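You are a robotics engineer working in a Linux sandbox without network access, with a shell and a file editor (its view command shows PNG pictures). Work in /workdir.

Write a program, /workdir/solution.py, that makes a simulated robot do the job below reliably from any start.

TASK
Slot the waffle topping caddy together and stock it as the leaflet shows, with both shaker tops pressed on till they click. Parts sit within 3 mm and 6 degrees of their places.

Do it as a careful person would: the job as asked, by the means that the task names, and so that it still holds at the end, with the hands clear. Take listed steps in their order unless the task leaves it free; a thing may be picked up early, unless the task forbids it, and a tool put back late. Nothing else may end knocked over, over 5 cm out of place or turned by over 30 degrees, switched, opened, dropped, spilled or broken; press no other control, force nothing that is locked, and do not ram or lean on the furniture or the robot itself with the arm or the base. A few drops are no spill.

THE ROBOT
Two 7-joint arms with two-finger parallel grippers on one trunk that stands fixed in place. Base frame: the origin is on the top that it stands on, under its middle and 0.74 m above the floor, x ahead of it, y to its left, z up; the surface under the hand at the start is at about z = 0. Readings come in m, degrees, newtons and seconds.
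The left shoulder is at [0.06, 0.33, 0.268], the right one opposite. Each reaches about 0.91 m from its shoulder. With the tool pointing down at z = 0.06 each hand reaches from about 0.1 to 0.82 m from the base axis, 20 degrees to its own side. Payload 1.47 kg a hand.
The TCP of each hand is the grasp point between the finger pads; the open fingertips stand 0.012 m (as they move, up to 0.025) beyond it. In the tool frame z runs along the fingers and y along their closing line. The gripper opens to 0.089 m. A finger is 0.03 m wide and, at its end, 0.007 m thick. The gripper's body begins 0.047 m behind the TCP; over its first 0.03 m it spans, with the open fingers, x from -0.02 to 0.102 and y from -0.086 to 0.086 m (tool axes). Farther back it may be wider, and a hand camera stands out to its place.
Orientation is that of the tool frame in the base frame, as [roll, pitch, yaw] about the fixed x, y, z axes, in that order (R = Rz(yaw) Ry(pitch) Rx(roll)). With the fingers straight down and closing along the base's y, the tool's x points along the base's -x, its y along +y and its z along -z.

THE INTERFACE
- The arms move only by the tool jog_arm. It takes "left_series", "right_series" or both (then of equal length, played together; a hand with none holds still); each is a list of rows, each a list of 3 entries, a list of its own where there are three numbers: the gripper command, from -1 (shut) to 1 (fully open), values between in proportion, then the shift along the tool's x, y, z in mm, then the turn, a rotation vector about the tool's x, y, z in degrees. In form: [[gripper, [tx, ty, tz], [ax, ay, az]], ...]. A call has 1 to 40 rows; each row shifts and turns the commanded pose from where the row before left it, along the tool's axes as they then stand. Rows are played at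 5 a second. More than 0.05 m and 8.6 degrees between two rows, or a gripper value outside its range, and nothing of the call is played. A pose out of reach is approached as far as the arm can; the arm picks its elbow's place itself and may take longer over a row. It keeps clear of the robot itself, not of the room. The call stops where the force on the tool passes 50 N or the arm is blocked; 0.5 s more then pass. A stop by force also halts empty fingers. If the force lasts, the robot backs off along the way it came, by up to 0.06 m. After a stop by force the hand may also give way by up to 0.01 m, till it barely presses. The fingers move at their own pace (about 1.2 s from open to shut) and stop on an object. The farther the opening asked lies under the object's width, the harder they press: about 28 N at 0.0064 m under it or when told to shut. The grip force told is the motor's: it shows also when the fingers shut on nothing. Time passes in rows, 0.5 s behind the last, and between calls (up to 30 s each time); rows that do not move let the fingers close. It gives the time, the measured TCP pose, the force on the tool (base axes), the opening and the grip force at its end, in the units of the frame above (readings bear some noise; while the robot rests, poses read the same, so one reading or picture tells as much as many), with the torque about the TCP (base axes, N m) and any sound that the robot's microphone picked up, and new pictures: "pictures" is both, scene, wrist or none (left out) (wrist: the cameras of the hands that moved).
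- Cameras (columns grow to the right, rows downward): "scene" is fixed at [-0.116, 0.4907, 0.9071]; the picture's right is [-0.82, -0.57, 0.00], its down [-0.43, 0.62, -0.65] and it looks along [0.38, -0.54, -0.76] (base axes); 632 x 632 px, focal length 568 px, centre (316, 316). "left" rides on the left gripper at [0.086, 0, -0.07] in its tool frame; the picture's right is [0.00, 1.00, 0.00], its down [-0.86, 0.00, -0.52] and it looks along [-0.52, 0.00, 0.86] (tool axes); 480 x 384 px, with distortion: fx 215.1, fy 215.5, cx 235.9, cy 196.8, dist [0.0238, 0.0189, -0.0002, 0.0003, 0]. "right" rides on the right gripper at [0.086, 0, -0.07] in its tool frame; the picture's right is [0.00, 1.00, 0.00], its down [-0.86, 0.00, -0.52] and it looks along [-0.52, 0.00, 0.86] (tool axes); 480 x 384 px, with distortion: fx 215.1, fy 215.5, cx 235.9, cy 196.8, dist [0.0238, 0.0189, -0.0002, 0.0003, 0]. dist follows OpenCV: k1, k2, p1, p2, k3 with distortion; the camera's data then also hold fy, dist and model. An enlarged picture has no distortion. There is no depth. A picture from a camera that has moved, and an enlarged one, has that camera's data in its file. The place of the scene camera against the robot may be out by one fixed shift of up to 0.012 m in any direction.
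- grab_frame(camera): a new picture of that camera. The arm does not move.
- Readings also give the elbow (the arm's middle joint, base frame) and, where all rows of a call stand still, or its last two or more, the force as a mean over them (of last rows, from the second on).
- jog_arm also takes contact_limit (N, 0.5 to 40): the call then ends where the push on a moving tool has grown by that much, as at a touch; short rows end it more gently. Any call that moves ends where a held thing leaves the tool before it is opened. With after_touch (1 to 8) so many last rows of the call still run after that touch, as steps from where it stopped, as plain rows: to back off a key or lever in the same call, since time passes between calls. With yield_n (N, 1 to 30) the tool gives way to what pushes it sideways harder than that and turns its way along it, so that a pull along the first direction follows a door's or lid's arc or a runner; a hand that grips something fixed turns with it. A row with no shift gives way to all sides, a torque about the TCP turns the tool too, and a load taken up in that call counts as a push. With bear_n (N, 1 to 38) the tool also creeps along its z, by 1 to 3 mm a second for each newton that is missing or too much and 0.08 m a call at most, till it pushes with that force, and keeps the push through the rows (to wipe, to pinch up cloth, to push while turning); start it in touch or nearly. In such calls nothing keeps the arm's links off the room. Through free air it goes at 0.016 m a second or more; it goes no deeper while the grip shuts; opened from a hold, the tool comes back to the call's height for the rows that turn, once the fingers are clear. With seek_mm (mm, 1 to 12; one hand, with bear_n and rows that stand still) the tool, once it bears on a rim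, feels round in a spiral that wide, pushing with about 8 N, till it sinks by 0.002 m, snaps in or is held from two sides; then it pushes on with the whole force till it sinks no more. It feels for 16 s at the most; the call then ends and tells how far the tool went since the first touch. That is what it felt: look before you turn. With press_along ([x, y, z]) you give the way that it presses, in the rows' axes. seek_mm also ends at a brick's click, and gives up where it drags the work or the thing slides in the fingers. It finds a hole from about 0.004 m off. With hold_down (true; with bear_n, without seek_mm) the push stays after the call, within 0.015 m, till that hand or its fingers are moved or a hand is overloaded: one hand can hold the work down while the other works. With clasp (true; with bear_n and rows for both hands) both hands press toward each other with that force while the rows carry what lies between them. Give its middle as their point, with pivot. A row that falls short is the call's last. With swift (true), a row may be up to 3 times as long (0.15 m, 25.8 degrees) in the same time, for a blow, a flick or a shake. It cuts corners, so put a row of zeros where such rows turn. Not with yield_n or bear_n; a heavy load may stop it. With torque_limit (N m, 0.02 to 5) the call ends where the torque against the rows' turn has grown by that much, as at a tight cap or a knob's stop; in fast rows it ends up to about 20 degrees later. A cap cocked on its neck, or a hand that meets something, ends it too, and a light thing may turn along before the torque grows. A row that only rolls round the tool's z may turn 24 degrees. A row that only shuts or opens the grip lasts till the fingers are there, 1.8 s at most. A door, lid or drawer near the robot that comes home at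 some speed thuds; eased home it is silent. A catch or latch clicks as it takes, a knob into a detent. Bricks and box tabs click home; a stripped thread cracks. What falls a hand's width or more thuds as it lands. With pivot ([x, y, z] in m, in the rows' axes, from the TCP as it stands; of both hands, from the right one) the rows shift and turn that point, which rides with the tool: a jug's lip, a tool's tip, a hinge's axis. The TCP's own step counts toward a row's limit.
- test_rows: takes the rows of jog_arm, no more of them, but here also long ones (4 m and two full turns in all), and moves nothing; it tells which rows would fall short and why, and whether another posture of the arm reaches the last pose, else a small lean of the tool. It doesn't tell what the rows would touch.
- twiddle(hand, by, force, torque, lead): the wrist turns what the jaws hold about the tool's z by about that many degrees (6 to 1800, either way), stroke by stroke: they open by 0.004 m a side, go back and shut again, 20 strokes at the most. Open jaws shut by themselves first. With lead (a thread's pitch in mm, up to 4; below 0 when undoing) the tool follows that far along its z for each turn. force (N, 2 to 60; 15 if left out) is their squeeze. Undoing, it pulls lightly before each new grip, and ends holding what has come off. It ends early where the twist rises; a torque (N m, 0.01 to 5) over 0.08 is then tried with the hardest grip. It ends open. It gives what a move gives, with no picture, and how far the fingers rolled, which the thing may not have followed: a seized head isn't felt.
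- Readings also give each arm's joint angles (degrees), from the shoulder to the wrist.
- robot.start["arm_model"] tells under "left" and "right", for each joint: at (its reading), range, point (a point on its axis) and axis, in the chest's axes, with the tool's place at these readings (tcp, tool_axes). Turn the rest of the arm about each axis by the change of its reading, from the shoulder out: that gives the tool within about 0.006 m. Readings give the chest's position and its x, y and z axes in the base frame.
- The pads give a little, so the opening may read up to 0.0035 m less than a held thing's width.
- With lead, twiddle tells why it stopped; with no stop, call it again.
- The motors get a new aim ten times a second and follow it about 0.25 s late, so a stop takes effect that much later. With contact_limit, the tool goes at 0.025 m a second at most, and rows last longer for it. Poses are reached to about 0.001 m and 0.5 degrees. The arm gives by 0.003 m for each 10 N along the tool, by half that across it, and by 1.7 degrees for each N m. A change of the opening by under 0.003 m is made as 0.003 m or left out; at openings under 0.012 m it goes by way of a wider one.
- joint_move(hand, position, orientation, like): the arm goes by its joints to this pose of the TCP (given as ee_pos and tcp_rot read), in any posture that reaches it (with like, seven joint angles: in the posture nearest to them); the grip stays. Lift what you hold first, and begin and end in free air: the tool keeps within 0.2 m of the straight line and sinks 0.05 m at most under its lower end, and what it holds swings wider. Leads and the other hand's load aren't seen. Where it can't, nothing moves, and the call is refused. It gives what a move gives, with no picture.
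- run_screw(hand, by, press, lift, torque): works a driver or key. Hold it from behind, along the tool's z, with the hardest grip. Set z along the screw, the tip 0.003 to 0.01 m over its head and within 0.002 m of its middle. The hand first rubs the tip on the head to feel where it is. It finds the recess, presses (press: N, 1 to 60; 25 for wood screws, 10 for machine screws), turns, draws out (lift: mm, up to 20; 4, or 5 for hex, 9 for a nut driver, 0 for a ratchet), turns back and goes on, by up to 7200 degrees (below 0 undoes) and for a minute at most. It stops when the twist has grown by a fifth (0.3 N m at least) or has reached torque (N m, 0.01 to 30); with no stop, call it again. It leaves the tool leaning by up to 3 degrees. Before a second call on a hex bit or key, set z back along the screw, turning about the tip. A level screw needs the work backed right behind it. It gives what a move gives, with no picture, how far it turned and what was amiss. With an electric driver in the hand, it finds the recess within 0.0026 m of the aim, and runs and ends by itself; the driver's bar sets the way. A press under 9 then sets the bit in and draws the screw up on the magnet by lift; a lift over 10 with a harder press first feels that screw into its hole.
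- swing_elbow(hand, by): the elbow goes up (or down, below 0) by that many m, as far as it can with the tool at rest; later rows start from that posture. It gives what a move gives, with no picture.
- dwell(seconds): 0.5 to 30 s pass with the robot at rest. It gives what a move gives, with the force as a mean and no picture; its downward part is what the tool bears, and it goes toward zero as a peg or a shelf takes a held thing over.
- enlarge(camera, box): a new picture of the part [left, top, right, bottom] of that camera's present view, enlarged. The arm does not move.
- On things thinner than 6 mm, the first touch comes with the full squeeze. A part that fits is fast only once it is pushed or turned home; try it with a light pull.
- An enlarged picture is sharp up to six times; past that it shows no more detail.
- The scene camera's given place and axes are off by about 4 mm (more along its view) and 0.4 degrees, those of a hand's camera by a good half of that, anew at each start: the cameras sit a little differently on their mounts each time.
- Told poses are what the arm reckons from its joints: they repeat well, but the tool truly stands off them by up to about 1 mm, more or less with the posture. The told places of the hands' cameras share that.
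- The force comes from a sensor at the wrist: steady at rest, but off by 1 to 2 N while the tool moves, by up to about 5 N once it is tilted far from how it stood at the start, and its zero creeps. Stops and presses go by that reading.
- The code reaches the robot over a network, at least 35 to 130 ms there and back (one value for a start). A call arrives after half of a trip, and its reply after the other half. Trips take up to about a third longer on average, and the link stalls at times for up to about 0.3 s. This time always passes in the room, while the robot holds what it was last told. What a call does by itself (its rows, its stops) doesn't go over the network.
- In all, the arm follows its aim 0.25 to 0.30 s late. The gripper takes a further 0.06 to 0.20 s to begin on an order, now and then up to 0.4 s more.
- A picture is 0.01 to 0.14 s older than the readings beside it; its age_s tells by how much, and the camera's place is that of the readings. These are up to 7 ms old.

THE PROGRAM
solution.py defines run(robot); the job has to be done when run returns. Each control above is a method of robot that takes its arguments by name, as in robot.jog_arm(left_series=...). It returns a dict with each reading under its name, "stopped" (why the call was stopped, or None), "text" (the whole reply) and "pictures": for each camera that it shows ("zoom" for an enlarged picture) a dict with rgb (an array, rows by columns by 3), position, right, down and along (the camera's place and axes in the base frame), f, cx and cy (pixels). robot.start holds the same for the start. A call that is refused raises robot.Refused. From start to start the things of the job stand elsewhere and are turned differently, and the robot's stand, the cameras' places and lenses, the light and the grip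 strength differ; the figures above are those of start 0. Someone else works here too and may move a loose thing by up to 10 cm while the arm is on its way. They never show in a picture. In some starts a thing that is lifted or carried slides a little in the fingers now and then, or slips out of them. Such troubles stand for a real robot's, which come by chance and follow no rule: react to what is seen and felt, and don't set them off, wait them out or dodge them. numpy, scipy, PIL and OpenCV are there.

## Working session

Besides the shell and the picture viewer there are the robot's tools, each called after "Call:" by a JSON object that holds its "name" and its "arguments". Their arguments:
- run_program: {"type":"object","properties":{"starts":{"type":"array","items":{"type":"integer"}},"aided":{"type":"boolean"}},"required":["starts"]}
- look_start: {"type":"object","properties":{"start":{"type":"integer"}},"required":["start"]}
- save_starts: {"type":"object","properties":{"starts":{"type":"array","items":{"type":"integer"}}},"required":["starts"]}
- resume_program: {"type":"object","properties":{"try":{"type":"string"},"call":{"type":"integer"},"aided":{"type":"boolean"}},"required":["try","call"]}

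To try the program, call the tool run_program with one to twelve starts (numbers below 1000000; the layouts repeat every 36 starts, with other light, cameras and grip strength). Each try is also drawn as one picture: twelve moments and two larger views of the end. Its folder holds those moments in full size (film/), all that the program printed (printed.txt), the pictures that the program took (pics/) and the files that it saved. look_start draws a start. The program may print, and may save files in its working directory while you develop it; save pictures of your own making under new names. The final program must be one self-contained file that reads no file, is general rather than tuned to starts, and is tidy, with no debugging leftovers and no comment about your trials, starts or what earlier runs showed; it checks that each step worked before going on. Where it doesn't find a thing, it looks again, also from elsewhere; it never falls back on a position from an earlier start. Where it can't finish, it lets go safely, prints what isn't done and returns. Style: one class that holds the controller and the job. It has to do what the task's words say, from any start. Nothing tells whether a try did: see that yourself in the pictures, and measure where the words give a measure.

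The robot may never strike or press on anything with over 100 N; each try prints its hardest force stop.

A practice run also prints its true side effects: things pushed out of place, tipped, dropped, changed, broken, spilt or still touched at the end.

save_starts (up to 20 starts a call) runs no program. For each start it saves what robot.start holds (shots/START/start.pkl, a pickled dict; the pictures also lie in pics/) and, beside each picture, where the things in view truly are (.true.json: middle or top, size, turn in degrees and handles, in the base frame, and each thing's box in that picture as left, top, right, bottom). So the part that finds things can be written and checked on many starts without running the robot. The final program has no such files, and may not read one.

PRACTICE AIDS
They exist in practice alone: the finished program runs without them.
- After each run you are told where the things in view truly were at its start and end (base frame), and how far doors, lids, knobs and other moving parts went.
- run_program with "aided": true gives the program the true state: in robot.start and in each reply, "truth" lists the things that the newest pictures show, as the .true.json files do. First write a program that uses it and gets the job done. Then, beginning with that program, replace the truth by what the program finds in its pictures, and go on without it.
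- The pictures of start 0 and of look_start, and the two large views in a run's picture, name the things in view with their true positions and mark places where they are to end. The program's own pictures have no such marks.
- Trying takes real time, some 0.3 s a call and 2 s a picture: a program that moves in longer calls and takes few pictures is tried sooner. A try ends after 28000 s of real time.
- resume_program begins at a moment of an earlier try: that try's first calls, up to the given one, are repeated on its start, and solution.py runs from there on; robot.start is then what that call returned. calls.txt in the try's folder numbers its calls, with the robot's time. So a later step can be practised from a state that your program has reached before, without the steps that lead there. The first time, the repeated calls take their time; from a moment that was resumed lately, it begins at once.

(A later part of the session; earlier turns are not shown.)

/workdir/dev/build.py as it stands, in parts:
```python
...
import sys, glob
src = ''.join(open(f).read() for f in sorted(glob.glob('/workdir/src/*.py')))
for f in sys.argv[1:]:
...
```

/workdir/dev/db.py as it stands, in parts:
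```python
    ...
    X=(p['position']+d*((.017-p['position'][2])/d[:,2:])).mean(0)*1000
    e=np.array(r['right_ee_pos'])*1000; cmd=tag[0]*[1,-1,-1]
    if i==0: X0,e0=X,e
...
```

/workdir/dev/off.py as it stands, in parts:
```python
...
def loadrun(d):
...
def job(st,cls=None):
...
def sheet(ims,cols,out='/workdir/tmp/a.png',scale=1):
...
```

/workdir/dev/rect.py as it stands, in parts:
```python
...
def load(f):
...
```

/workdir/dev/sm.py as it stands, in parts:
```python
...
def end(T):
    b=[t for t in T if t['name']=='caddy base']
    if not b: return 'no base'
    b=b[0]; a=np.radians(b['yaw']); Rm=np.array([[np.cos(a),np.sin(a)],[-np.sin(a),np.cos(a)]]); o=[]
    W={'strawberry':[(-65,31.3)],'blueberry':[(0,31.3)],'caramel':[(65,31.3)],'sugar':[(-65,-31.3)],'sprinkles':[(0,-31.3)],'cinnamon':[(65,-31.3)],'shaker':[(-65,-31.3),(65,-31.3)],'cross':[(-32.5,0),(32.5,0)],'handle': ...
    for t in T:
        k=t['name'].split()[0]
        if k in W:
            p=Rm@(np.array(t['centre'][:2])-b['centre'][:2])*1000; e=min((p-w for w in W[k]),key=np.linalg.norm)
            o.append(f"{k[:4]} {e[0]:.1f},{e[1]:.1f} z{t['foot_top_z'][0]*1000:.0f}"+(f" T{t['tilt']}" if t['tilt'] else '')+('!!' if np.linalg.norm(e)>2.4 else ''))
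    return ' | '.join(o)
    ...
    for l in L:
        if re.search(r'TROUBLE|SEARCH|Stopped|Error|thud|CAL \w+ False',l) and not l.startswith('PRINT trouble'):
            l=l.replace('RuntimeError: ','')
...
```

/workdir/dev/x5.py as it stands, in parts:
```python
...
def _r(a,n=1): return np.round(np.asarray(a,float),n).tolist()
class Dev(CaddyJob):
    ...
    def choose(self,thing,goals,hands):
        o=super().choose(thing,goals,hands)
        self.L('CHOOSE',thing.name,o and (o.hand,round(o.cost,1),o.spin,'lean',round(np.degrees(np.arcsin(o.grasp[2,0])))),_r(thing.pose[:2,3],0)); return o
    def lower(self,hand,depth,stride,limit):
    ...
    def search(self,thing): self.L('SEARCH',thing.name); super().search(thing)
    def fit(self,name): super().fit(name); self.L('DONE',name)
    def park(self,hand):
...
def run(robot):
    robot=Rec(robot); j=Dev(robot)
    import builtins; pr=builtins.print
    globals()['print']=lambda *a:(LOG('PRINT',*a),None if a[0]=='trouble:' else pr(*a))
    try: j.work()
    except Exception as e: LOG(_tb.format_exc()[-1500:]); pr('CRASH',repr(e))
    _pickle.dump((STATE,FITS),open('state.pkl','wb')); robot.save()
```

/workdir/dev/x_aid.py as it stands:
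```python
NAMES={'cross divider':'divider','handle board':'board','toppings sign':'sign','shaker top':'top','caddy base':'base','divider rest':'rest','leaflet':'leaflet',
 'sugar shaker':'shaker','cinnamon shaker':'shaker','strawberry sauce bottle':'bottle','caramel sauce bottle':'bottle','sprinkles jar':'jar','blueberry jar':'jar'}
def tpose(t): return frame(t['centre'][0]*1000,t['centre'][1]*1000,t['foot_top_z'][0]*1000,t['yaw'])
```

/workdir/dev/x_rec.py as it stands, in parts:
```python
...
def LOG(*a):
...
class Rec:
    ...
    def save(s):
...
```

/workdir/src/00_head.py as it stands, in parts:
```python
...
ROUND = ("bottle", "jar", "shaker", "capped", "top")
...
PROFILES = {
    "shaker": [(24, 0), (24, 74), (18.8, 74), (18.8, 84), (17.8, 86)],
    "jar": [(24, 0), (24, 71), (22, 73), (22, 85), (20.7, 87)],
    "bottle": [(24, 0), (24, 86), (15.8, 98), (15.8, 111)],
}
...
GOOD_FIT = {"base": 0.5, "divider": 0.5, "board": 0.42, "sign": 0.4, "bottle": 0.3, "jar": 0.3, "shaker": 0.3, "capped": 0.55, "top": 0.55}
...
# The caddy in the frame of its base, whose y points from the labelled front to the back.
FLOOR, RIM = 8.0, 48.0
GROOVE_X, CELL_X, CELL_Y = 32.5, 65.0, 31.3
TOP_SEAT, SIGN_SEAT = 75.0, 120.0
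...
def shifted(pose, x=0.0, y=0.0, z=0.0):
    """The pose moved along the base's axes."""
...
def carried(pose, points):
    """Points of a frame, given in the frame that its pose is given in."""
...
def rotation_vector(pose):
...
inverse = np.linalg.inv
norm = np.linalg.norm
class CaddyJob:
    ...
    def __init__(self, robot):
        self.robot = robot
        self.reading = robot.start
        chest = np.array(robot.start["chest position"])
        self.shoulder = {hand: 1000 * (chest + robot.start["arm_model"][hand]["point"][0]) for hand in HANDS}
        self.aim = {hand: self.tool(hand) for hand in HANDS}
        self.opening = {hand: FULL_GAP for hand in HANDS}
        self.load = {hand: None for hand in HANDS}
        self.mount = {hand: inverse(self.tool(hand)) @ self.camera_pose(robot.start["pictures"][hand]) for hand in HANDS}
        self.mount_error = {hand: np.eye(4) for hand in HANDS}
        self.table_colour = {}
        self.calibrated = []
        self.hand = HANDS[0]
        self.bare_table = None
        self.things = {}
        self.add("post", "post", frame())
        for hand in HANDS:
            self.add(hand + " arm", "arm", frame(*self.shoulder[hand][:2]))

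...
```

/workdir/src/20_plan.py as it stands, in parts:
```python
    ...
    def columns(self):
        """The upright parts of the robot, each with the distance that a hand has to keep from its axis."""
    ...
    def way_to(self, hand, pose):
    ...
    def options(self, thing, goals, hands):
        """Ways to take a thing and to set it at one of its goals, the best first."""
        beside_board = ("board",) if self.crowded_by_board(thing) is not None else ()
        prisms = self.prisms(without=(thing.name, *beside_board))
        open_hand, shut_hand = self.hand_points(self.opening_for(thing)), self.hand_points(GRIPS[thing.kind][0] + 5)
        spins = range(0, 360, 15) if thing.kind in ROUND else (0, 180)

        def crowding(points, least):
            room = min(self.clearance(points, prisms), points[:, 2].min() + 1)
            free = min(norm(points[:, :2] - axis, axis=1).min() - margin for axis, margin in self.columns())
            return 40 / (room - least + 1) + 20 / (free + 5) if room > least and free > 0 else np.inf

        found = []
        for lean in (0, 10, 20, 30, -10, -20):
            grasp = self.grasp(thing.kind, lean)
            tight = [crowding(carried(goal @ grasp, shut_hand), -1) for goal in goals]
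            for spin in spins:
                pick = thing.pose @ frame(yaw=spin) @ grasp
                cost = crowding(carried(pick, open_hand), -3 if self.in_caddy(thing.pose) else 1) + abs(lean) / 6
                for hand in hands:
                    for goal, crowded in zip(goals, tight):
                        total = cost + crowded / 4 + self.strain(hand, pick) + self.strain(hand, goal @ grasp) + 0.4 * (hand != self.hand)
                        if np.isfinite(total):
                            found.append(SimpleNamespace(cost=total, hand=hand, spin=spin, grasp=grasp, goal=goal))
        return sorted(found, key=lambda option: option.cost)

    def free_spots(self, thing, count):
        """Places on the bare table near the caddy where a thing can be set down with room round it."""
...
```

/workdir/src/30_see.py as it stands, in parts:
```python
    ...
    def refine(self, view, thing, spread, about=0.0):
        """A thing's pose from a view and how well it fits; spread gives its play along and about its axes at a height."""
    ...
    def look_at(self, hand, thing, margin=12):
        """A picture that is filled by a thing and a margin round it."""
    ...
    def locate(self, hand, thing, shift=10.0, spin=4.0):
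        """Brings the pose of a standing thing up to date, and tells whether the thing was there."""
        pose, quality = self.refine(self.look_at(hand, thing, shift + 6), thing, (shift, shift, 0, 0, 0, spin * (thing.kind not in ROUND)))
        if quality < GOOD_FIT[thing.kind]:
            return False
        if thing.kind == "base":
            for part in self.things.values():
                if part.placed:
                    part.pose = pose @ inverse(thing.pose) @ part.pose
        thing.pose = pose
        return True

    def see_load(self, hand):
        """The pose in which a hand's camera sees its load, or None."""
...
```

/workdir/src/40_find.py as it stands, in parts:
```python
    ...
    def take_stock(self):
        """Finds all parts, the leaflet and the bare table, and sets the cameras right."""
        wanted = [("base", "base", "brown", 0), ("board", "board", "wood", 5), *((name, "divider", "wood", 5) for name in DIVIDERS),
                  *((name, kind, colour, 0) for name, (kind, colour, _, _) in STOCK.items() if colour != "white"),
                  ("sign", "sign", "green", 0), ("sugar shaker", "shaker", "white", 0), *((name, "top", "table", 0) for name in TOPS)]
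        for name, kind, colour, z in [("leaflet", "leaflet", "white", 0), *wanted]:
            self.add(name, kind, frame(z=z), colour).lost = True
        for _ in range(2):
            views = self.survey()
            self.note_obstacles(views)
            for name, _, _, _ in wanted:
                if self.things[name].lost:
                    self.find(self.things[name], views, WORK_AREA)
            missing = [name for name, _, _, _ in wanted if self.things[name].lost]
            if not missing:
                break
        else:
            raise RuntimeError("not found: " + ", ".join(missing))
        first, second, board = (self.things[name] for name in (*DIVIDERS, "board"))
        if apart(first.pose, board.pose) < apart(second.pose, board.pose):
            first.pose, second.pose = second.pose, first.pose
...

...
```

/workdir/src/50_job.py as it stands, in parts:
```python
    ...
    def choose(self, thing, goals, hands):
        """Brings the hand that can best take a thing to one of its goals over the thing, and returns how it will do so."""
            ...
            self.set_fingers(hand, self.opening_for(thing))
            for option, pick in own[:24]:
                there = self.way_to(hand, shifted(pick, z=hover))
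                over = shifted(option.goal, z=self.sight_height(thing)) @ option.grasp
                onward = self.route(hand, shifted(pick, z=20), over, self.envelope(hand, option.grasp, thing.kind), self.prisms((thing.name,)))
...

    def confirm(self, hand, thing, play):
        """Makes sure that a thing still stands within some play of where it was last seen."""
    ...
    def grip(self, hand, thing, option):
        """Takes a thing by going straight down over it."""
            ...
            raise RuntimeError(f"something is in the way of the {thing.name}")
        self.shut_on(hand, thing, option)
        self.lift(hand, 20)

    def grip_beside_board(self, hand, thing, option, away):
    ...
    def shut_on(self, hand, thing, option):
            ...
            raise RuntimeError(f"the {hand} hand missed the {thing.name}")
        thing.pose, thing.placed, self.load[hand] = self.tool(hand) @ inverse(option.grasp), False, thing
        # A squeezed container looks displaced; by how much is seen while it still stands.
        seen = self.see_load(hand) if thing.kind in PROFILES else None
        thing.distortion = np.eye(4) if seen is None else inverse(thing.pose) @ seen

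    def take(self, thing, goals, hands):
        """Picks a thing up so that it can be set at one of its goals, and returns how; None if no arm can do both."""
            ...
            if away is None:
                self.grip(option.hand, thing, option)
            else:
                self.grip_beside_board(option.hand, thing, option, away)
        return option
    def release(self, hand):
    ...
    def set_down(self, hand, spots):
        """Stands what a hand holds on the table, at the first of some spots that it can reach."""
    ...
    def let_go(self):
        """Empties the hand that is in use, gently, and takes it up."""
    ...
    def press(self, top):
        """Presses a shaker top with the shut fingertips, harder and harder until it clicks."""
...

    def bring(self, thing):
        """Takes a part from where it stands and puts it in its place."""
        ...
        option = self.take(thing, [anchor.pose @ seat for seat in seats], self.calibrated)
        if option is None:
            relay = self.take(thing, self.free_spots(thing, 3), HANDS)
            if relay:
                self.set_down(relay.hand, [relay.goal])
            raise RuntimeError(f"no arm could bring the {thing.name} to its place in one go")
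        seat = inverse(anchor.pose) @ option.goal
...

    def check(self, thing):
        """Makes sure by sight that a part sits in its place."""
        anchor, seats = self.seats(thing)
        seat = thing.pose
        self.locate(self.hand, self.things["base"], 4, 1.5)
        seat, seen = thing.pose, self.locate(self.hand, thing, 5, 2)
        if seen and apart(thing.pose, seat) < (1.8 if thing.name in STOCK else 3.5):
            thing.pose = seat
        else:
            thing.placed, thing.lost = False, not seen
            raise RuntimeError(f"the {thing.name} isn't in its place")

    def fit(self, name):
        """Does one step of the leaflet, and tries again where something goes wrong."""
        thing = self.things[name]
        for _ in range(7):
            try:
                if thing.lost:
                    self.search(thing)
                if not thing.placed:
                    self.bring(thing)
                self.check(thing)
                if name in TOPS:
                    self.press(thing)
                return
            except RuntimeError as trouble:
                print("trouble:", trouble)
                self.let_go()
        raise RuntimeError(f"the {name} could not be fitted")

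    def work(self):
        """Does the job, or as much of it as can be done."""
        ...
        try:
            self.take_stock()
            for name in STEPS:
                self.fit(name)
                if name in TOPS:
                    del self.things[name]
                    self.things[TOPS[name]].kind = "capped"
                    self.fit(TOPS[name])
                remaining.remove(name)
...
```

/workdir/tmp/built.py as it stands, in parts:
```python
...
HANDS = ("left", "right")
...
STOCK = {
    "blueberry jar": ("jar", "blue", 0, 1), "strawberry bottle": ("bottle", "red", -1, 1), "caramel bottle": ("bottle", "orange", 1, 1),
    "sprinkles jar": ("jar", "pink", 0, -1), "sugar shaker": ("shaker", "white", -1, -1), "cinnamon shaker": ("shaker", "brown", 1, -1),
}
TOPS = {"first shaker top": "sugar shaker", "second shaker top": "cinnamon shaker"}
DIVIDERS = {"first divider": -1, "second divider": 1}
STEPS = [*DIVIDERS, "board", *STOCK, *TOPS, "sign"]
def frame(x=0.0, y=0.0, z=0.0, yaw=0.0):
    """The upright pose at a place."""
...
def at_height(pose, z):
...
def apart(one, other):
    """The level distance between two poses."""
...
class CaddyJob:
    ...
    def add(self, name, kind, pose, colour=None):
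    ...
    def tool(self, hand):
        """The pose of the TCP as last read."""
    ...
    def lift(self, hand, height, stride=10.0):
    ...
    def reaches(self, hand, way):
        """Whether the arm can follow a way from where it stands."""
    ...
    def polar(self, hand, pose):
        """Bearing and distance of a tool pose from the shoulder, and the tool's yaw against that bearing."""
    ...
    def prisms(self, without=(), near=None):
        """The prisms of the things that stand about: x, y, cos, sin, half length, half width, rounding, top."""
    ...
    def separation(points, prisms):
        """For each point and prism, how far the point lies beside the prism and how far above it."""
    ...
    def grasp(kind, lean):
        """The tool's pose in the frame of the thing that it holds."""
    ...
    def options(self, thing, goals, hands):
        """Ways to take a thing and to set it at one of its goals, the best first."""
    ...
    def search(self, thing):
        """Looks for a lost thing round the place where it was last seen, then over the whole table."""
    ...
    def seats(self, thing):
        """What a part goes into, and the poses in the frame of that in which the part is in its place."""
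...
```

```bash
cd /workdir && cat > dev/x_lay.py <<'EOF'
LONG={'board':'handle board','sign':'toppings sign','base':'caddy base','leaflet':'leaflet','strawberry bottle':'strawberry sauce bottle','caramel bottle':'caramel sauce bottle'}
def setup(j,T):
    for k in list(j.things):
        if j.things[k].kind not in('post','arm'): del j.things[k]
    g=lambda n:[t for t in T if t['name']==n]
    for name,kind in [('base','base'),('leaflet','leaflet'),('board','board'),('sign','sign')]+[(n,v[0]) for n,v in STOCK.items()]:
        t=g(LONG.get(name,name))
        if name=='leaflet': t=sorted(t,key=lambda t:t['centre'][1])
        j.add(name,kind,tpose(t[0]) if t else frame(400,-100))
    b=j.things['board'].pose
    for n,t in zip(DIVIDERS,sorted(g('cross divider'),key=lambda t:-apart(tpose(t),b))): j.add(n,'divider',tpose(t))
    for n,t in zip(TOPS,g('shaker top')): j.add(n,'top',tpose(t))
    j.add('rest','rest',at_height(j.things['second divider'].pose,0))
EOF
cat > dev/t8.py <<'EOF'
exec(open('/workdir/dev/rv.py').read()); exec(open('/workdir/dev/x_lay.py').read())
L=pickle.load(open('/workdir/dev/layouts.pkl','rb')); st,_=loadrun('/workdir/runs/020_start36')
for s in map(int,sys.argv[1:]) if sys.argv[1:] else range(36):
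    j=job(st); setup(j,L[s]); out=[]
    hands=[h for h in HANDS if j.polar(h,j.things['base'].pose)[1]<640]
    for name in STEPS:
        th=j.things[name]; anchor,seats=j.seats(th); O=j.options(th,[anchor.pose@x for x in seats],hands)
        r=[j.polar(h,th.pose)[1] for h in HANDS]
        if not O or O[0].cost>11 or min(r)<175:
            b={h:next((f"{o.cost:.0f}/l{np.degrees(np.arcsin(o.grasp[2,0])):.0f}/t{j.polar(h,th.pose@frame(yaw=o.spin)@o.grasp)[2]:.0f}" for o in O if o.hand==h),'-') for h in HANDS}
            out.append(f"{name}(r {r[0]:.0f},{r[1]:.0f}; L {b['left']} R {b['right']})"+('' if O else ' NONE'))
        th.pose=anchor.pose@seats[0]; th.placed=True
        if name in TOPS: del j.things[name]; j.things[TOPS[name]].kind='capped'
    print(s,len(hands),'; '.join(out),flush=True)
EOF
time python dev/t8.py
```

```text
0 2 strawberry bottle(r 531,158; L 5/l0/t97 R 8/l-20/t31); sprinkles jar(r 629,149; L 4/l0/t62 R 7/l-20/t-18)
1 1 second shaker top(r 756,96; L - R 23/l-30/t-6)
2 2 caramel bottle(r 551,113; L 8/l-10/t137 R 10/l-30/t-24)
3 2 
4 2 
5 2 sugar shaker(r 524,141; L 6/l0/t120 R 9/l-20/t-12)
6 1 first shaker top(r 590,114; L - R 25/l-20/t6); second shaker top(r 668,132; L - R -) NONE
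7 2 blueberry jar(r 705,166; L 9/l-10/t131 R 7/l-10/t19); first shaker top(r 786,127; L - R 14/l-20/t1); second shaker top(r 760,127; L - R 21/l-30/t-4); sign(r 562,142; L - R -) NONE
8 2 first divider(r 174,629; L 12/l-20/t-75 R 5/l0/t10); caramel bottle(r 549,124; L 8/l-10/t130 R 9/l-20/t-4)
9 2 second shaker top(r 544,120; L 12/l-10/t132 R 15/l-30/t-2); sign(r 167,545; L 11/l-30/t-79 R 5/l0/t-30)
10 2 sugar shaker(r 773,165; L 15/l-30/t140 R 8/l-10/t-7); second shaker top(r 669,146; L 10/l0/t51 R 13/l-20/t1)
11 2 first divider(r 147,653; L 16/l-30/t75 R 7/l0/t-6)
12 2 first divider(r 164,741; L 10/l-20/t38 R 13/l10/t-15); cinnamon shaker(r 539,150; L 6/l0/t111 R 8/l-20/t2)
13 2 sprinkles jar(r 818,158; L - R 7/l-10/t-4); sign(r 362,305; L 11/l-20/t-4 R 13/l20/t14)
14 2 blueberry jar(r 661,141; L 5/l0/t55 R 7/l-20/t-13); first shaker top(r 498,163; L 9/l0/t131 R 13/l-20/t-24)
15 2 cinnamon shaker(r 146,540; L 9/l-20/t-17 R 7/l0/t-99); sign(r 157,510; L 8/l-20/t-45 R 5/l0/t113)
16 2 sign(r 146,561; L 11/l-20/t-12 R 6/l0/t-140)
17 2 sugar shaker(r 528,138; L 7/l0/t129 R 9/l-20/t-2); first shaker top(r 509,172; L 9/l0/t-22 R 12/l-10/t5); second shaker top(r 751,114; L - R 19/l-30/t7)
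18 2 caramel bottle(r 575,101; L 9/l-20/t132 R 10/l-30/t3); cinnamon shaker(r 751,157; L 14/l-30/t125 R 8/l-20/t1)
19 2 strawberry bottle(r 646,162; L 4/l0/t54 R 7/l-10/t-4); sign(r 163,682; L 10/l-20/t-60 R 8/l10/t42)
20 2 
21 2 blueberry jar(r 560,102; L 10/l-20/t153 R 9/l-30/t1)
22 2 first divider(r 121,692; L - R -) NONE
23 2 caramel bottle(r 628,129; L 6/l-10/t93 R 8/l-20/t-6)
24 2 caramel bottle(r 738,147; L 13/l-30/t126 R 7/l-20/t-1)
25 2 first shaker top(r 142,537; L 17/l-20/t-14 R 10/l0/t-146)
26 2 sprinkles jar(r 512,154; L 4/l0/t126 R 7/l-20/t-5); sign(r 166,540; L 9/l20/t-128 R 5/l0/t104)
27 2 first shaker top(r 123,560; L 22/l-30/t-16 R 13/l-10/t-144)
28 2 sprinkles jar(r 542,157; L 4/l0/t95 R 7/l-20/t6); sign(r 163,500; L 8/l-20/t8 R 7/l0/t-160)
29 2 first divider(r 147,617; L 19/l-30/t84 R 7/l0/t-11); strawberry bottle(r 521,140; L 6/l0/t-139 R 8/l-20/t-24)
30 2 first divider(r 174,744; L 10/l-20/t52 R 11/l20/t-1); blueberry jar(r 684,170; L 7/l0/t33 R 7/l-10/t-26); strawberry bottle(r 584,171; L 4/l0/t127 R 7/l-10/t17)
31 2 first divider(r 156,639; L 14/l-30/t-70 R 6/l0/t15); second shaker top(r 556,113; L 12/l-10/t123 R 16/l-30/t-1); sign(r 168,492; L 13/l10/t143 R 6/l0/t145)
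32 2 cinnamon shaker(r 610,167; L 6/l0/t67 R 8/l-10/t-3)
33 2 
34 1 first shaker top(r 722,141; L - R -) NONE; sign(r 794,166; L - R 13/l20/t-158)
35 2 blueberry jar(r 542,118; L 7/l-10/t-143 R 9/l-20/t1)
real	0m41.579s
user	0m40.309s
sys	0m0.149s
```

```bash
cd /workdir && cat > dev/t9.py <<'EOF'
exec(open('/workdir/dev/rv.py').read()); exec(open('/workdir/dev/x_lay.py').read())
L=pickle.load(open('/workdir/dev/layouts.pkl','rb')); st,_=loadrun('/workdir/runs/020_start36'); ims=[]
for s in map(int,sys.argv[1:]):
    j=job(st); setup(j,L[s]); c=j.things['base'].pose[:2,3]; c=(200,c[1]*1.0+(130 if s==22 else -30))
    y,x=np.mgrid[0:440,0:640]; P=np.c_[c[0]+(220-y.ravel())*1.2,c[1]+(320-x.ravel())*1.2,0*x.ravel()]
    pr=j.prisms(); b,a=j.separation(P,pr); h=np.max(np.where(b<0,pr[:,-1],0),1).reshape(x.shape)
    im=cv2.applyColorMap(np.clip(h*1.7+20*(h>0),0,255).astype(np.uint8),cv2.COLORMAP_VIRIDIS)[...,::-1].copy()
    for t in j.things.values(): cv2.putText(im,t.name[:12],(int(320-(t.pose[1,3]-c[1])/1.2)-30,int(220-(t.pose[0,3]-c[0])/1.2)),0,.4,(255,255,255),1)
    cv2.putText(im,str(s),(5,20),0,.7,(255,255,0),2); im[0]=255; im[:,0]=255; ims.append(im)
sheet(ims,2)
EOF
python dev/t9.py 6 7 22 34
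```

```text
(no output)
```

View /workdir/tmp/a.png

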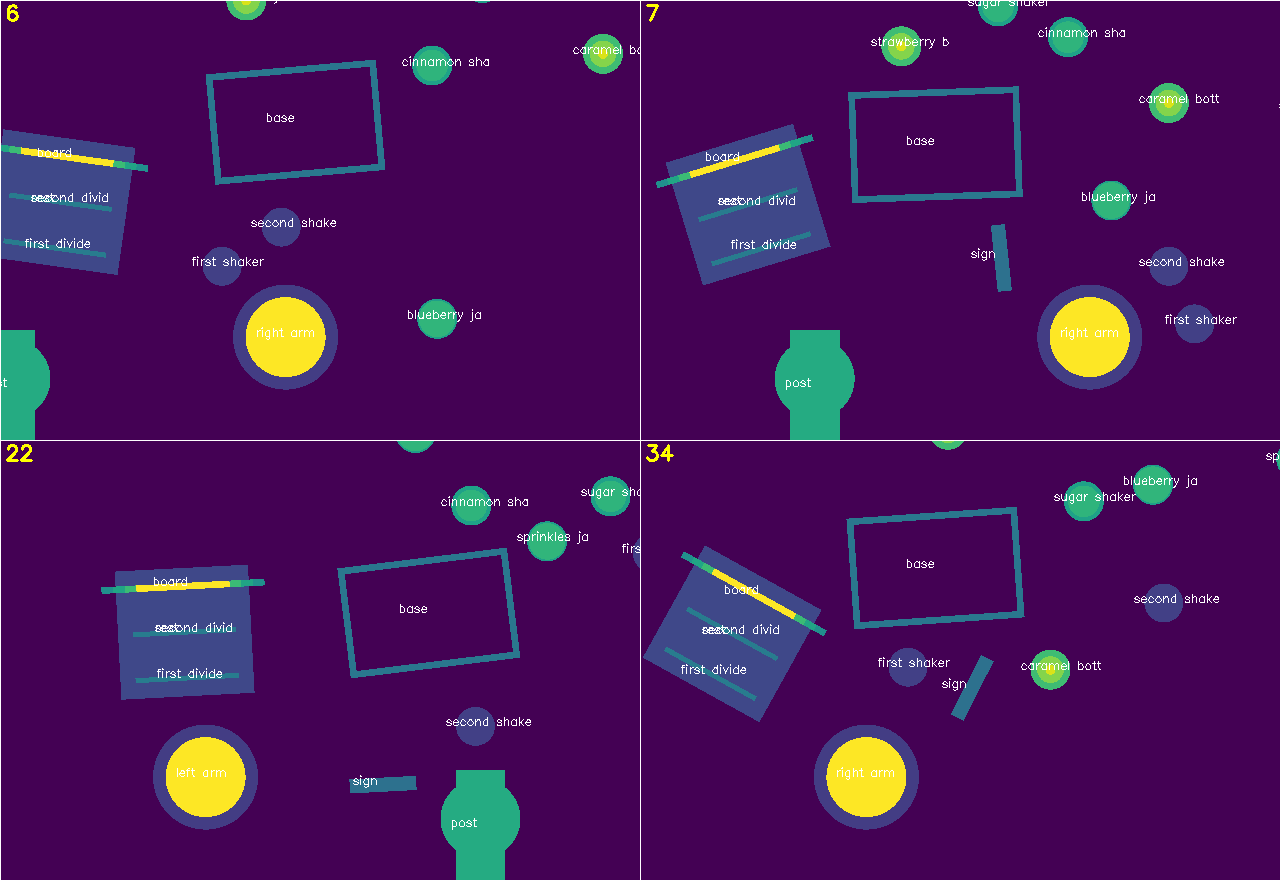

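```bash
cd /workdir && python - <<'EOF'
import pickle,glob,numpy as np
for d in sorted(glob.glob('runs/*/rec.pkl')):
    st,C=pickle.load(open(d,'rb'))
    for i,c in enumerate(C):
        if isinstance(c[2],dict) and 'left the tool' in (c[2].get('stopped') or ''):
            h=[k for k in c[1] if 'series' in k][0].split('_')[0]
            print(d,i,h,c[2]['stopped'][:150],[l for l in c[2]['text'].split('\n') if l.startswith('heard')])
            for k in range(i-4,i+1):
                if isinstance(C[k][2],dict) and h+'_ee_pos' in C[k][2]: print('   ',C[k][0],len(C[k][1].get(h+'_series',[])),round(C[k][2]['time_s'],1),C[k][2][h+'_ee_pos'],C[k][2][h+'_finger_gap'])
EOF
grep -h "held" runs/020_start{36,39,42,43}/log.txt | awk '{print}' | python -c "
import sys,re
for l in sys.stdin:
    d=eval(re.search(r' d (\[.*?\])',l)[1])
    if abs(d[2])>4: print(l.strip()[:120])"
```

```text
runs/017_start42/rec.pkl 242 right stopped in row 3 (right hand): the held thing left the tool; the commanded pose is now the measured one []
    jog_arm 3 337.7 [0.532, -0.7371, 0.1159] 0.068
    jog_arm 3 339.0 [0.5321, -0.7386, 0.116] 0.068
    jog_arm 8 341.2 [0.5319, -0.7386, 0.0791] 0.068
    jog_arm 1 343.5 [0.5321, -0.7385, 0.0795] 0.0475
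    jog_arm 3 345.1 [0.5321, -0.739, 0.0993] 0.0373
runs/017_start70/rec.pkl 160 right stopped in row 7 (right hand): the held thing left the tool; the commanded pose is now the measured one ['heard: thud']
    jog_arm 14 212.9 [0.1886, -0.5511, 0.0895] 0.068
    jog_arm 1 214.8 [0.1892, -0.5514, 0.0903] 0.0463
    jog_arm 3 216.0 [0.1886, -0.5509, 0.1103] 0.0463
    jog_arm 25 217.9 [0.2088, -0.5468, 0.248] 0.0239
397  #79 r held caramel bottle q0.55 d [-1.9, -0.3, -6.6] [-0.0, 0.1, 0.0] err [-2.2, -0.5, 2.1]
601  #112 r held cinnamon shaker q0.59 d [-1.4, -0.1, -4.8] [-0.0, -0.1, -0.0] err [-1.5, 0.2, 1.8]
```

```bash
cd /workdir && python - <<'EOF'
def sub(p,a,b,n=1):
    p='/workdir/src/'+p; s=open(p).read(); assert s.count(a)>=1,(p,a); open(p,'w').write(s.replace(a,b) if n==0 else s.replace(a,b,n))
sub('30_see.py','''        pose, quality = self.refine(self.look_at(hand, thing, shift + 6), thing, (shift, shift, 0, 0, 0, spin * (thing.kind not in ROUND)))
        if quality < GOOD_FIT[thing.kind]:
            return False
''','''        spread = (shift, shift, 7 * (hand not in self.calibrated), 0, 0, spin * (thing.kind not in ROUND))
        pose, quality = self.refine(self.look_at(hand, thing, shift + 6), thing, spread)
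        if quality < GOOD_FIT[thing.kind]:
            return False
        pose = at_height(pose, thing.pose[2, 3])
''')
sub('20_plan.py','SimpleNamespace(cost=total, hand=hand, spin=spin, grasp=grasp, goal=goal)','SimpleNamespace(cost=total, hand=hand, spin=spin, lean=lean, grasp=grasp, goal=goal)')
sub('50_job.py','''            for option, pick in own[:24]:
                there = self.way_to(hand, shifted(pick, z=hover))
                over''','''            takes = {}
            for option, pick in own[:80]:
                there, key = self.way_to(hand, shifted(pick, z=hover)), (option.spin, option.lean)
                if key not in takes:
                    takes[key] = self.reaches(hand, [*there, pick])
                if not takes[key]:
                    continue
                over''')
sub('50_job.py','''        self.shut_on(hand, thing, option)
        self.lift(hand, 20)
''','''        self.shut_on(hand, thing, option)
''')
sub('50_job.py','''        thing.pose, thing.placed, self.load[hand] = self.tool(hand) @ inverse(option.grasp), False, thing
        # A squeezed container looks displaced; by how much is seen while it still stands.
        seen = self.see_load(hand) if thing.kind in PROFILES else None
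''','''        centred = self.tool(hand) @ inverse(option.grasp)
        x, _, z = carried(inverse(centred), thing.pose[:3, 3])
        thing.pose, thing.placed, self.load[hand] = centred @ frame(x, 0, z), False, thing
        # A squeezed thing looks displaced; by how much is seen while it still stands.
        seen = self.see_load(hand) if thing.kind in ROUND else None
''')
sub('50_job.py','''                self.grip(option.hand, thing, option)
            else:''','''                self.grip(option.hand, thing, option)
                self.lift(option.hand, 20)
            else:''')
sub('50_job.py','''        if option is None:
            relay = self.take(thing, self.free_spots(thing, 3), HANDS)
            if relay:
                self.set_down(relay.hand, [relay.goal])
            raise''','''        if option is None:
            self.free(thing)
            raise''')
sub('50_job.py','''    def bring(self, thing):''','''    def free(self, thing):
        """Moves a part that is hard to get at to where there is room round it."""
        if thing.kind == "divider" and thing.pose[2, 3] == REST_FLOOR:
            return self.slide_rest(thing)
        option = self.take(thing, self.free_spots(thing, 3), HANDS)
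        if option:
            self.set_down(option.hand, [option.goal])

    def slide_rest(self, divider):
        """Draws the rest a little away from the robot by the handle board that stands in it."""
        board = self.things["board"]
        away = min((divider.pose[:2, 3] - axis for axis, _ in self.columns()), key=norm)
        shift = frame(*away / norm(away) * self.rest_play)
        option = self.rest_play and self.choose(board, [shift @ board.pose @ frame(yaw=yaw) for yaw in (0, 180)], self.calibrated)
        if option:
            self.confirm(option.hand, board, 8)
            self.grip(option.hand, board, option)
            self.rest_play = 0
            for thing in (self.things[name] for name in ("rest", *DIVIDERS)):
                thing.pose = thing.pose if thing.placed else shift @ thing.pose
            self.go(option.hand, [shift @ self.aim[option.hand]], 2)
            self.release(option.hand)

    def make_room(self):
        """Frees the parts that would be hard to get at when their turn comes, with the caddy grown up beside them."""
        parts = [self.things[name] for name in STEPS]
        poses, hemmed_in = [thing.pose for thing in parts], []
        for thing in parts:
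            anchor, seats = self.seats(thing)
            options = self.options(thing, [anchor.pose @ seat for seat in seats], self.calibrated)
            if not options or options[0].cost > 18:
                hemmed_in.append(thing)
            thing.pose = anchor.pose @ seats[0]
        for thing, pose in zip(parts, poses):
            thing.pose = pose
        for thing in hemmed_in:
            self.attempt(thing, lambda: self.free(thing))

    def bring(self, thing):''')
s=open('/workdir/src/50_job.py').read()
a=s.index('    def check(self'); b=s.index('    def work(self')
s=s[:a]+'''    def check(self, thing):
        """Makes sure by sight that a part sits in its place."""
        self.locate(self.hand, self.things["base"], 4, 1.5)
        seat = thing.pose
        seen = self.locate(self.hand, thing, 5, 2)
        if not seen or apart(thing.pose, seat) > (1.9 if thing.name in (*STOCK, "sign") else 3.5):
            thing.placed, thing.lost = False, not seen
            raise RuntimeError(f"the {thing.name} isn't in its place")
        thing.pose = seat

    def fit(self, thing):
        """Does one step of the leaflet."""
        if not thing.placed:
            self.bring(thing)
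        self.check(thing)
        if thing.name in TOPS:
            self.press(thing)

    def attempt(self, thing, action):
        """Does something with a part, and tries again where it goes wrong."""
        for _ in range(7):
            try:
                if thing.lost:
                    self.search(thing)
                return action(thing)
            except RuntimeError as trouble:
                print(f"Trying again, as {trouble}.")
                self.let_go()
        raise RuntimeError(f"all attempts with the {thing.name} failed")

'''+s[b:]
s=s.replace('self.attempt(thing, lambda: self.free(thing))','self.attempt(thing, self.free)')
s=s.replace('''            self.take_stock()
            for name in STEPS:
                self.fit(name)
''','''            self.take_stock()
            self.make_room()
            for name in STEPS:
                self.attempt(self.things[name], self.fit)
''').replace('self.fit(TOPS[name])','self.attempt(self.things[TOPS[name]], self.fit)')
open('/workdir/src/50_job.py','w').write(s)
sub('00_head.py','FLOOR, RIM = 8.0, 48.0\n','FLOOR, RIM, REST_FLOOR = 8.0, 48.0, 5.0\n')
sub('00_head.py','        self.bare_table = None\n','        self.bare_table = None\n        self.rest_play = 40.0\n')
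sub('40_find.py','("board", "board", "wood", 5), *((name, "divider", "wood", 5) for name in DIVIDERS)','("board", "board", "wood", REST_FLOOR), *((name, "divider", "wood", REST_FLOOR) for name in DIVIDERS)')
s=open('/workdir/dev/x5.py').read()
s=s.replace("def fit(self,name): super().fit(name); self.L('DONE',name)","""def fit(self,thing): super().fit(thing); self.L('DONE',thing.name)
    def free(self,thing): self.L('FREE',thing.name); super().free(thing)
    def sight(self,hand,thing,anchor,seat): self.goal=super().sight(hand,thing,anchor,seat); return self.goal
    def insert(self,hand,thing,anchor,seat):
        super().insert(hand,thing,anchor,seat); e=inverse(self.goal[0])@self.tool(hand)@inverse(self.goal[1]); self.L('  MISS',thing.name,_r(e[:3,3]),_r(rotation_vector(e)))""")
s=s.replace("None if a[0]=='trouble:' else","None if a[0].startswith('Trying') else").replace("round(o.cost,1)","round(float(o.cost),1)")
open('/workdir/dev/x5.py','w').write(s)
s=open('/workdir/dev/sm.py').read().replace("TROUBLE|SEARCH","TROUBLE|FREE|SEARCH").replace("PRINT trouble","PRINT Trying"); open('/workdir/dev/sm.py','w').write(s)
import pickle
L=pickle.load(open('/workdir/dev/layouts.pkl','rb'))
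keep={s:[{k:t[k] for k in('name','centre','yaw','foot_top_z')} for t in T] for s,T in L.items()}
open('/workdir/dev/x_lays.py','w').write('LAYS='+repr(keep)+'\n')
EOF
cat > dev/x6.py <<'EOF'
class Dry(CaddyJob):
    def go(self,hand,way,stride=40.): pass
def run(robot):
    idx=int(round(robot.start['right_ee_pos'][1]*1e4))
    robot=Rec(robot); j=Dry(robot)
    j.bare_table=np.zeros((431,243)); j.bare_table[30:400,50:180]=200
    part=PARTS.get(idx) 
    LOG(idx,part)
    for s in part or []:
        setup(j,LAYS[s]); base=j.things['base']; out=[]
        j.calibrated=[h for h in HANDS if j.polar(h,base.pose)[1]<640]
        def f(o): return o and f"{o.hand[0]}{o.cost:.0f}/l{o.lean}"
        def free(th):
            n=len(robot.calls)
            if th.kind=='divider':
                b=j.things['board']; away=min((th.pose[:2,3]-a for a,_ in j.columns()),key=norm); sh=frame(*away/norm(away)*40)
                o=j.choose(b,[sh@b.pose@frame(yaw=y) for y in(0,180)],j.calibrated)
                if o:
                    for k in('rest','board',*DIVIDERS):
                        if not j.things[k].placed: j.things[k].pose=sh@j.things[k].pose
            else:
                o=j.choose(th,j.free_spots(th,3),HANDS)
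                if o: th.pose=o.goal
            out.append(f"FREE {th.name} {f(o)} n{len(robot.calls)-n}")
        j.free=free; j.make_room()
        for name in STEPS:
            th=j.things[name]; anchor,seats=j.seats(th); G=[anchor.pose@x for x in seats]; O=j.options(th,G,j.calibrated)
            if not O or O[0].cost>8.5 or min(j.polar(h,th.pose)[1] for h in HANDS)<200 or norm(th.pose[:2,3])<170:
                n=len(robot.calls); o=j.choose(th,G,j.calibrated); n=len(robot.calls)-n
                if not o or n>6: out.append(f"{name} {f(o)} n{n}")
                if not o: free(th); o=j.choose(th,G,j.calibrated); out.append(f"then {f(o)}")
            th.pose=G[0]; th.placed=True
            if name in TOPS: del j.things[name]; j.things[TOPS[name]].kind='capped'
        LOG('LAY',s,'; '.join(out))
    robot.save()
EOF
python - <<'EOF'
import pickle
P={}
for k,s in enumerate((1,2,3,4,5,6)):
    d=pickle.load(open(f'/workdir/shots/{s}/start.pkl','rb')); P[int(round(d['right_ee_pos'][1]*1e4))]=list(range(k,36,6))
open('/workdir/dev/x_parts.py','w').write('PARTS='+repr(P)+'\n'); print(P)
EOF
python dev/build.py x_rec.py x_aid.py x_lay.py x_lays.py x_parts.py x6.py
```

```text
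{-7302: [0, 6, 12, 18, 24, 30], 260: [1, 7, 13, 19, 25, 31], 242: [2, 8, 14, 20, 26, 32], -798: [3, 9, 15, 21, 27, 33], -3342: [4, 10, 16, 22, 28, 34], -7101: [5, 11, 17, 23, 29, 35]}
1395 lines
```

Call:
{"name": "run_program", "arguments": {"starts": [1,2,3,4,5,6], "aided": true}}

```text
start 1: the program ran to its end; ended at 169 s after 118 calls; force stops 0; side effects: none; picture: runs/021_start1/film.png
truly, at the start (base frame, m): cross divider middle [0.146, -0.027, 0.028], turned -87.0 degrees; cross divider middle [0.201, -0.024, 0.028], turned -87.0 degrees; handle board middle [0.256, -0.021, 0.072], turned -87.0 degrees; toppings sign middle [0.447, -0.266, 0.022], turned 27.0 degrees; sugar shaker middle [0.53, -0.72, 0.043], turned -23.0 degrees; cinnamon shaker middle [0.39, -0.465, 0.043], turned -96.0 degrees; strawberry sauce bottle middle [0.286, -0.694, 0.065], turned -106.0 degrees; caramel sauce bottle middle [0.415, -0.54, 0.065], turned 41.0 degrees; sprinkles jar middle [0.319, -0.786, 0.044], turned 149.0 degrees; blueberry jar middle [0.492, -0.611, 0.044], turned -77.0 degrees; shaker top middle [0.081, -0.539, 0.009], turned -113.0 degrees; shaker top middle [0.065, -0.426, 0.009], turned 146.0 degrees; divider rest middle [0.201, -0.024, 0.011], turned -87.0 degrees; scrap tray middle [0.367, 0.258, 0.015], turned -84.0 degrees; caddy base middle [0.316, -0.316, 0.024], turned -84.0 degrees
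truly, at the end (base frame, m): cross divider middle [0.146, -0.027, 0.028], turned -87.0 degrees; cross divider middle [0.201, -0.024, 0.028], turned -87.0 degrees; handle board middle [0.256, -0.021, 0.072], turned -87.0 degrees; toppings sign middle [0.447, -0.266, 0.022], turned 27.0 degrees; sugar shaker middle [0.53, -0.72, 0.043], turned -23.0 degrees; cinnamon shaker middle [0.39, -0.465, 0.043], turned -96.0 degrees; strawberry sauce bottle middle [0.286, -0.694, 0.065], turned -106.0 degrees; caramel sauce bottle middle [0.415, -0.54, 0.065], turned 41.0 degrees; sprinkles jar middle [0.319, -0.786, 0.044], turned 149.0 degrees; blueberry jar middle [0.492, -0.611, 0.044], turned -77.0 degrees; shaker top middle [0.081, -0.539, 0.009], turned -113.0 degrees; shaker top middle [0.065, -0.426, 0.009], turned 146.0 degrees; divider rest middle [0.201, -0.024, 0.011], turned -87.0 degrees; caddy base middle [0.316, -0.316, 0.024], turned -84.0 degrees

start 2: the program ran to its end; ended at 194 s after 140 calls; force stops 0; side effects: none; picture: runs/021_start2/film.png
truly, at the start (base frame, m): cross divider middle [0.258, 0.465, 0.028], turned -73.0 degrees; cross divider middle [0.311, 0.481, 0.028], turned -73.0 degrees; handle board middle [0.364, 0.497, 0.072], turned -73.0 degrees; toppings sign middle [0.508, 0.396, 0.022], turned -130.0 degrees; sugar shaker middle [0.086, -0.063, 0.043], turned 97.0 degrees; cinnamon shaker middle [0.484, 0.256, 0.043], turned 34.0 degrees; strawberry sauce bottle middle [0.169, -0.012, 0.065], turned -107.0 degrees; caramel sauce bottle middle [0.087, -0.22, 0.065], turned -145.0 degrees; sprinkles jar middle [0.322, -0.002, 0.044], turned -141.0 degrees; blueberry jar middle [0.384, -0.206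, 0.044], turned -90.0 degrees; shaker top middle [0.385, 0.135, 0.009], turned -131.0 degrees; shaker top middle [0.336, -0.094, 0.009], turned 31.0 degrees; leaflet middle [0.578, -0.101, 0.133], turned -94.0 degrees; divider rest middle [0.311, 0.481, 0.011], turned -73.0 degrees; caddy base middle [0.266, 0.203, 0.024], turned -94.0 degrees; scrap tray middle [0.419, 0.758, 0.015], turned -94.0 degrees
truly, at the end (base frame, m): cross divider middle [0.258, 0.465, 0.028], turned -73.0 degrees; cross divider middle [0.311, 0.481, 0.028], turned -73.0 degrees; handle board middle [0.364, 0.497, 0.072], turned -73.0 degrees; toppings sign middle [0.508, 0.396, 0.022], turned -130.0 degrees; sugar shaker middle [0.086, -0.063, 0.043], turned 97.0 degrees; cinnamon shaker middle [0.484, 0.256, 0.043], turned 34.0 degrees; strawberry sauce bottle middle [0.169, -0.012, 0.065], turned -107.0 degrees; caramel sauce bottle middle [0.087, -0.22, 0.065], turned -145.0 degrees; sprinkles jar middle [0.322, -0.002, 0.044], turned -141.0 degrees; blueberry jar middle [0.384, -0.206, 0.044], turned -90.0 degrees; shaker top middle [0.385, 0.135, 0.009], turned -131.0 degrees; shaker top middle [0.336, -0.094, 0.009], turned 31.0 degrees; caddy base middle [0.266, 0.203, 0.024], turned -94.0 degrees

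start 3: the program ran to its end; ended at 165 s after 118 calls; force stops 0; side effects: none; picture: runs/021_start3/film.png
truly, at the start (base frame, m): cross divider middle [0.215, 0.431, 0.028], turned -108.0 degrees; cross divider middle [0.267, 0.414, 0.028], turned -108.0 degrees; handle board middle [0.32, 0.397, 0.072], turned -108.0 degrees; toppings sign middle [0.148, 0.12, 0.022], turned -90.0 degrees; sugar shaker middle [0.421, 0.076, 0.043], turned 172.0 degrees; cinnamon shaker middle [0.201, -0.152, 0.043], turned 118.0 degrees; strawberry sauce bottle middle [0.392, -0.106, 0.065], turned -84.0 degrees; caramel sauce bottle middle [0.434, -0.353, 0.065], turned -47.0 degrees; sprinkles jar middle [0.428, -0.193, 0.044], turned 29.0 degrees; blueberry jar middle [0.411, 0.182, 0.044], turned 155.0 degrees; shaker top middle [0.322, -0.244, 0.009], turned -91.0 degrees; divider rest middle [0.267, 0.414, 0.011], turned -108.0 degrees; leaflet middle [0.599, -0.188, 0.133], turned -92.0 degrees; caddy base middle [0.273, 0.101, 0.024], turned -92.0 degrees; scrap tray middle [0.398, 0.663, 0.015], turned -92.0 degrees; thumb nut middle [0.239, 0.712, 0.008], turned -92.0 degrees
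truly, at the end (base frame, m): cross divider middle [0.215, 0.431, 0.028], turned -108.0 degrees; cross divider middle [0.267, 0.414, 0.028], turned -108.0 degrees; handle board middle [0.32, 0.397, 0.072], turned -108.0 degrees; toppings sign middle [0.148, 0.12, 0.022], turned -90.0 degrees; sugar shaker middle [0.421, 0.076, 0.043], turned 172.0 degrees; cinnamon shaker middle [0.201, -0.152, 0.043], turned 118.0 degrees; strawberry sauce bottle middle [0.392, -0.106, 0.065], turned -84.0 degrees; caramel sauce bottle middle [0.434, -0.353, 0.065], turned -47.0 degrees; sprinkles jar middle [0.428, -0.193, 0.044], turned 29.0 degrees; blueberry jar middle [0.411, 0.182, 0.044], turned 155.0 degrees; shaker top middle [0.056, -0.09, 0.009], turned 167.0 degrees; shaker top middle [0.322, -0.244, 0.009], turned -91.0 degrees; leaflet middle [0.599, -0.188, 0.133], turned -92.0 degrees

start 4: the program ran to its end; ended at 134 s after 92 calls; force stops 0; side effects: none; picture: runs/021_start4/film.png
truly, at the start (base frame, m): cross divider middle [0.34, 0.315, 0.028], turned -74.0 degrees; cross divider middle [0.393, 0.33, 0.028], turned -74.0 degrees; handle board middle [0.446, 0.346, 0.072], turned -74.0 degrees; toppings sign middle [0.192, 0.214, 0.022], turned -112.0 degrees; sugar shaker middle [0.379, -0.165, 0.043], turned 22.0 degrees; cinnamon shaker middle [0.182, -0.182, 0.043], turned 112.0 degrees; strawberry sauce bottle middle [0.377, -0.248, 0.065], turned 157.0 degrees; caramel sauce bottle middle [0.368, -0.35, 0.065], turned 50.0 degrees; sprinkles jar middle [0.28, -0.268, 0.044], turned -106.0 degrees; blueberry jar middle [0.496, 0.072, 0.044], turned -18.0 degrees; shaker top middle [0.261, -0.168, 0.009], turned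 105.0 degrees; divider rest middle [0.393, 0.33, 0.011], turned -74.0 degrees; caddy base middle [0.301, 0.024, 0.024], turned -91.0 degrees; scrap tray middle [0.425, 0.586, 0.015], turned -91.0 degrees; leaflet middle [0.628, -0.264, 0.133], turned -91.0 degrees
truly, at the end (base frame, m): cross divider middle [0.34, 0.315, 0.028], turned -74.0 degrees; cross divider middle [0.393, 0.33, 0.028], turned -74.0 degrees; handle board middle [0.446, 0.346, 0.072], turned -74.0 degrees; toppings sign middle [0.192, 0.214, 0.022], turned -112.0 degrees; sugar shaker middle [0.379, -0.165, 0.043], turned 22.0 degrees; cinnamon shaker middle [0.182, -0.182, 0.043], turned 112.0 degrees; strawberry sauce bottle middle [0.377, -0.248, 0.065], turned 157.0 degrees; caramel sauce bottle middle [0.368, -0.35, 0.065], turned 50.0 degrees; sprinkles jar middle [0.28, -0.268, 0.044], turned -106.0 degrees; blueberry jar middle [0.496, 0.072, 0.044], turned -18.0 degrees; shaker top middle [0.261, -0.168, 0.009], turned 105.0 degrees; shaker top middle [0.103, -0.157, 0.009], turned -91.0 degrees; leaflet middle [0.628, -0.264, 0.133], turned -91.0 degrees

start 5: the program ran to its end; ended at 212 s after 160 calls; force stops 0; side effects: none; picture: runs/021_start5/film.png
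truly, at the start (base frame, m): cross divider middle [0.434, 0.118, 0.028], turned -46.0 degrees; cross divider middle [0.473, 0.156, 0.028], turned -46.0 degrees; handle board middle [0.512, 0.195, 0.072], turned -46.0 degrees; toppings sign middle [0.112, -0.071, 0.022], turned -46.0 degrees; sugar shaker middle [0.093, -0.193, 0.043], turned -101.0 degrees; strawberry sauce bottle middle [0.498, -0.467, 0.065], turned 25.0 degrees; caramel sauce bottle middle [0.448, -0.065, 0.065], turned 5.0 degrees; sprinkles jar middle [0.269, -0.404, 0.044], turned 77.0 degrees; blueberry jar middle [0.498, -0.227, 0.044], turned -84.0 degrees; shaker top middle [0.41, -0.248, 0.009], turned -46.0 degrees; shaker top middle [0.322, -0.3, 0.009], turned 91.0 degrees; divider rest middle [0.473, 0.156, 0.011], turned -46.0 degrees; caddy base middle [0.31, -0.103, 0.024], turned -85.0 degrees; leaflet middle [0.668, -0.351, 0.133], turned -85.0 degrees
truly, at the end (base frame, m): cross divider middle [0.434, 0.118, 0.028], turned -46.0 degrees; cross divider middle [0.473, 0.156, 0.028], turned -46.0 degrees; handle board middle [0.512, 0.195, 0.072], turned -46.0 degrees; toppings sign middle [0.112, -0.071, 0.022], turned -46.0 degrees; sugar shaker middle [0.093, -0.193, 0.043], turned -101.0 degrees; cinnamon shaker middle [0.19, -0.487, 0.043], turned -89.0 degrees; strawberry sauce bottle middle [0.498, -0.467, 0.065], turned 25.0 degrees; caramel sauce bottle middle [0.448, -0.065, 0.065], turned 5.0 degrees; sprinkles jar middle [0.269, -0.404, 0.044], turned 77.0 degrees; blueberry jar middle [0.498, -0.227, 0.044], turned -84.0 degrees; shaker top middle [0.41, -0.248, 0.009], turned -46.0 degrees; shaker top middle [0.322, -0.3, 0.009], turned 91.0 degrees

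start 6: the program ran to its end; ended at 185 s after 132 calls; force stops 0; side effects: none; picture: runs/021_start6/film.png
truly, at the start (base frame, m): cross divider middle [0.167, -0.053, 0.028], turned -98.0 degrees; cross divider middle [0.222, -0.06, 0.028], turned -98.0 degrees; handle board middle [0.276, -0.068, 0.072], turned -98.0 degrees; toppings sign middle [0.576, -0.231, 0.022], turned 96.0 degrees; sugar shaker middle [0.532, -0.738, 0.043], turned -173.0 degrees; cinnamon shaker middle [0.386, -0.506, 0.043], turned 7.0 degrees; strawberry sauce bottle middle [0.464, -0.283, 0.065], turned 64.0 degrees; caramel sauce bottle middle [0.4, -0.711, 0.065], turned -5.0 degrees; sprinkles jar middle [0.485, -0.566, 0.044], turned 161.0 degrees; blueberry jar middle [0.082, -0.512, 0.044], turned 101.0 degrees; shaker top middle [0.145, -0.254, 0.009], turned 33.0 degrees; shaker top middle [0.192, -0.325, 0.009], turned -2.0 degrees; divider rest middle [0.222, -0.06, 0.011], turned -98.0 degrees; scrap tray middle [0.377, 0.23, 0.015], turned -85.0 degrees
truly, at the end (base frame, m): cross divider middle [0.167, -0.053, 0.028], turned -98.0 degrees; cross divider middle [0.222, -0.06, 0.028], turned -98.0 degrees; handle board middle [0.276, -0.068, 0.072], turned -98.0 degrees; toppings sign middle [0.576, -0.231, 0.022], turned 96.0 degrees; sugar shaker middle [0.532, -0.738, 0.043], turned -173.0 degrees; cinnamon shaker middle [0.386, -0.506, 0.043], turned 7.0 degrees; strawberry sauce bottle middle [0.464, -0.283, 0.065], turned 64.0 degrees; caramel sauce bottle middle [0.4, -0.711, 0.065], turned -5.0 degrees; sprinkles jar middle [0.485, -0.566, 0.044], turned 161.0 degrees; blueberry jar middle [0.082, -0.512, 0.044], turned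 101.0 degrees; shaker top middle [0.145, -0.254, 0.009], turned 33.0 degrees; shaker top middle [0.192, -0.325, 0.009], turned -2.0 degrees; divider rest middle [0.222, -0.06, 0.011], turned -98.0 degrees
```

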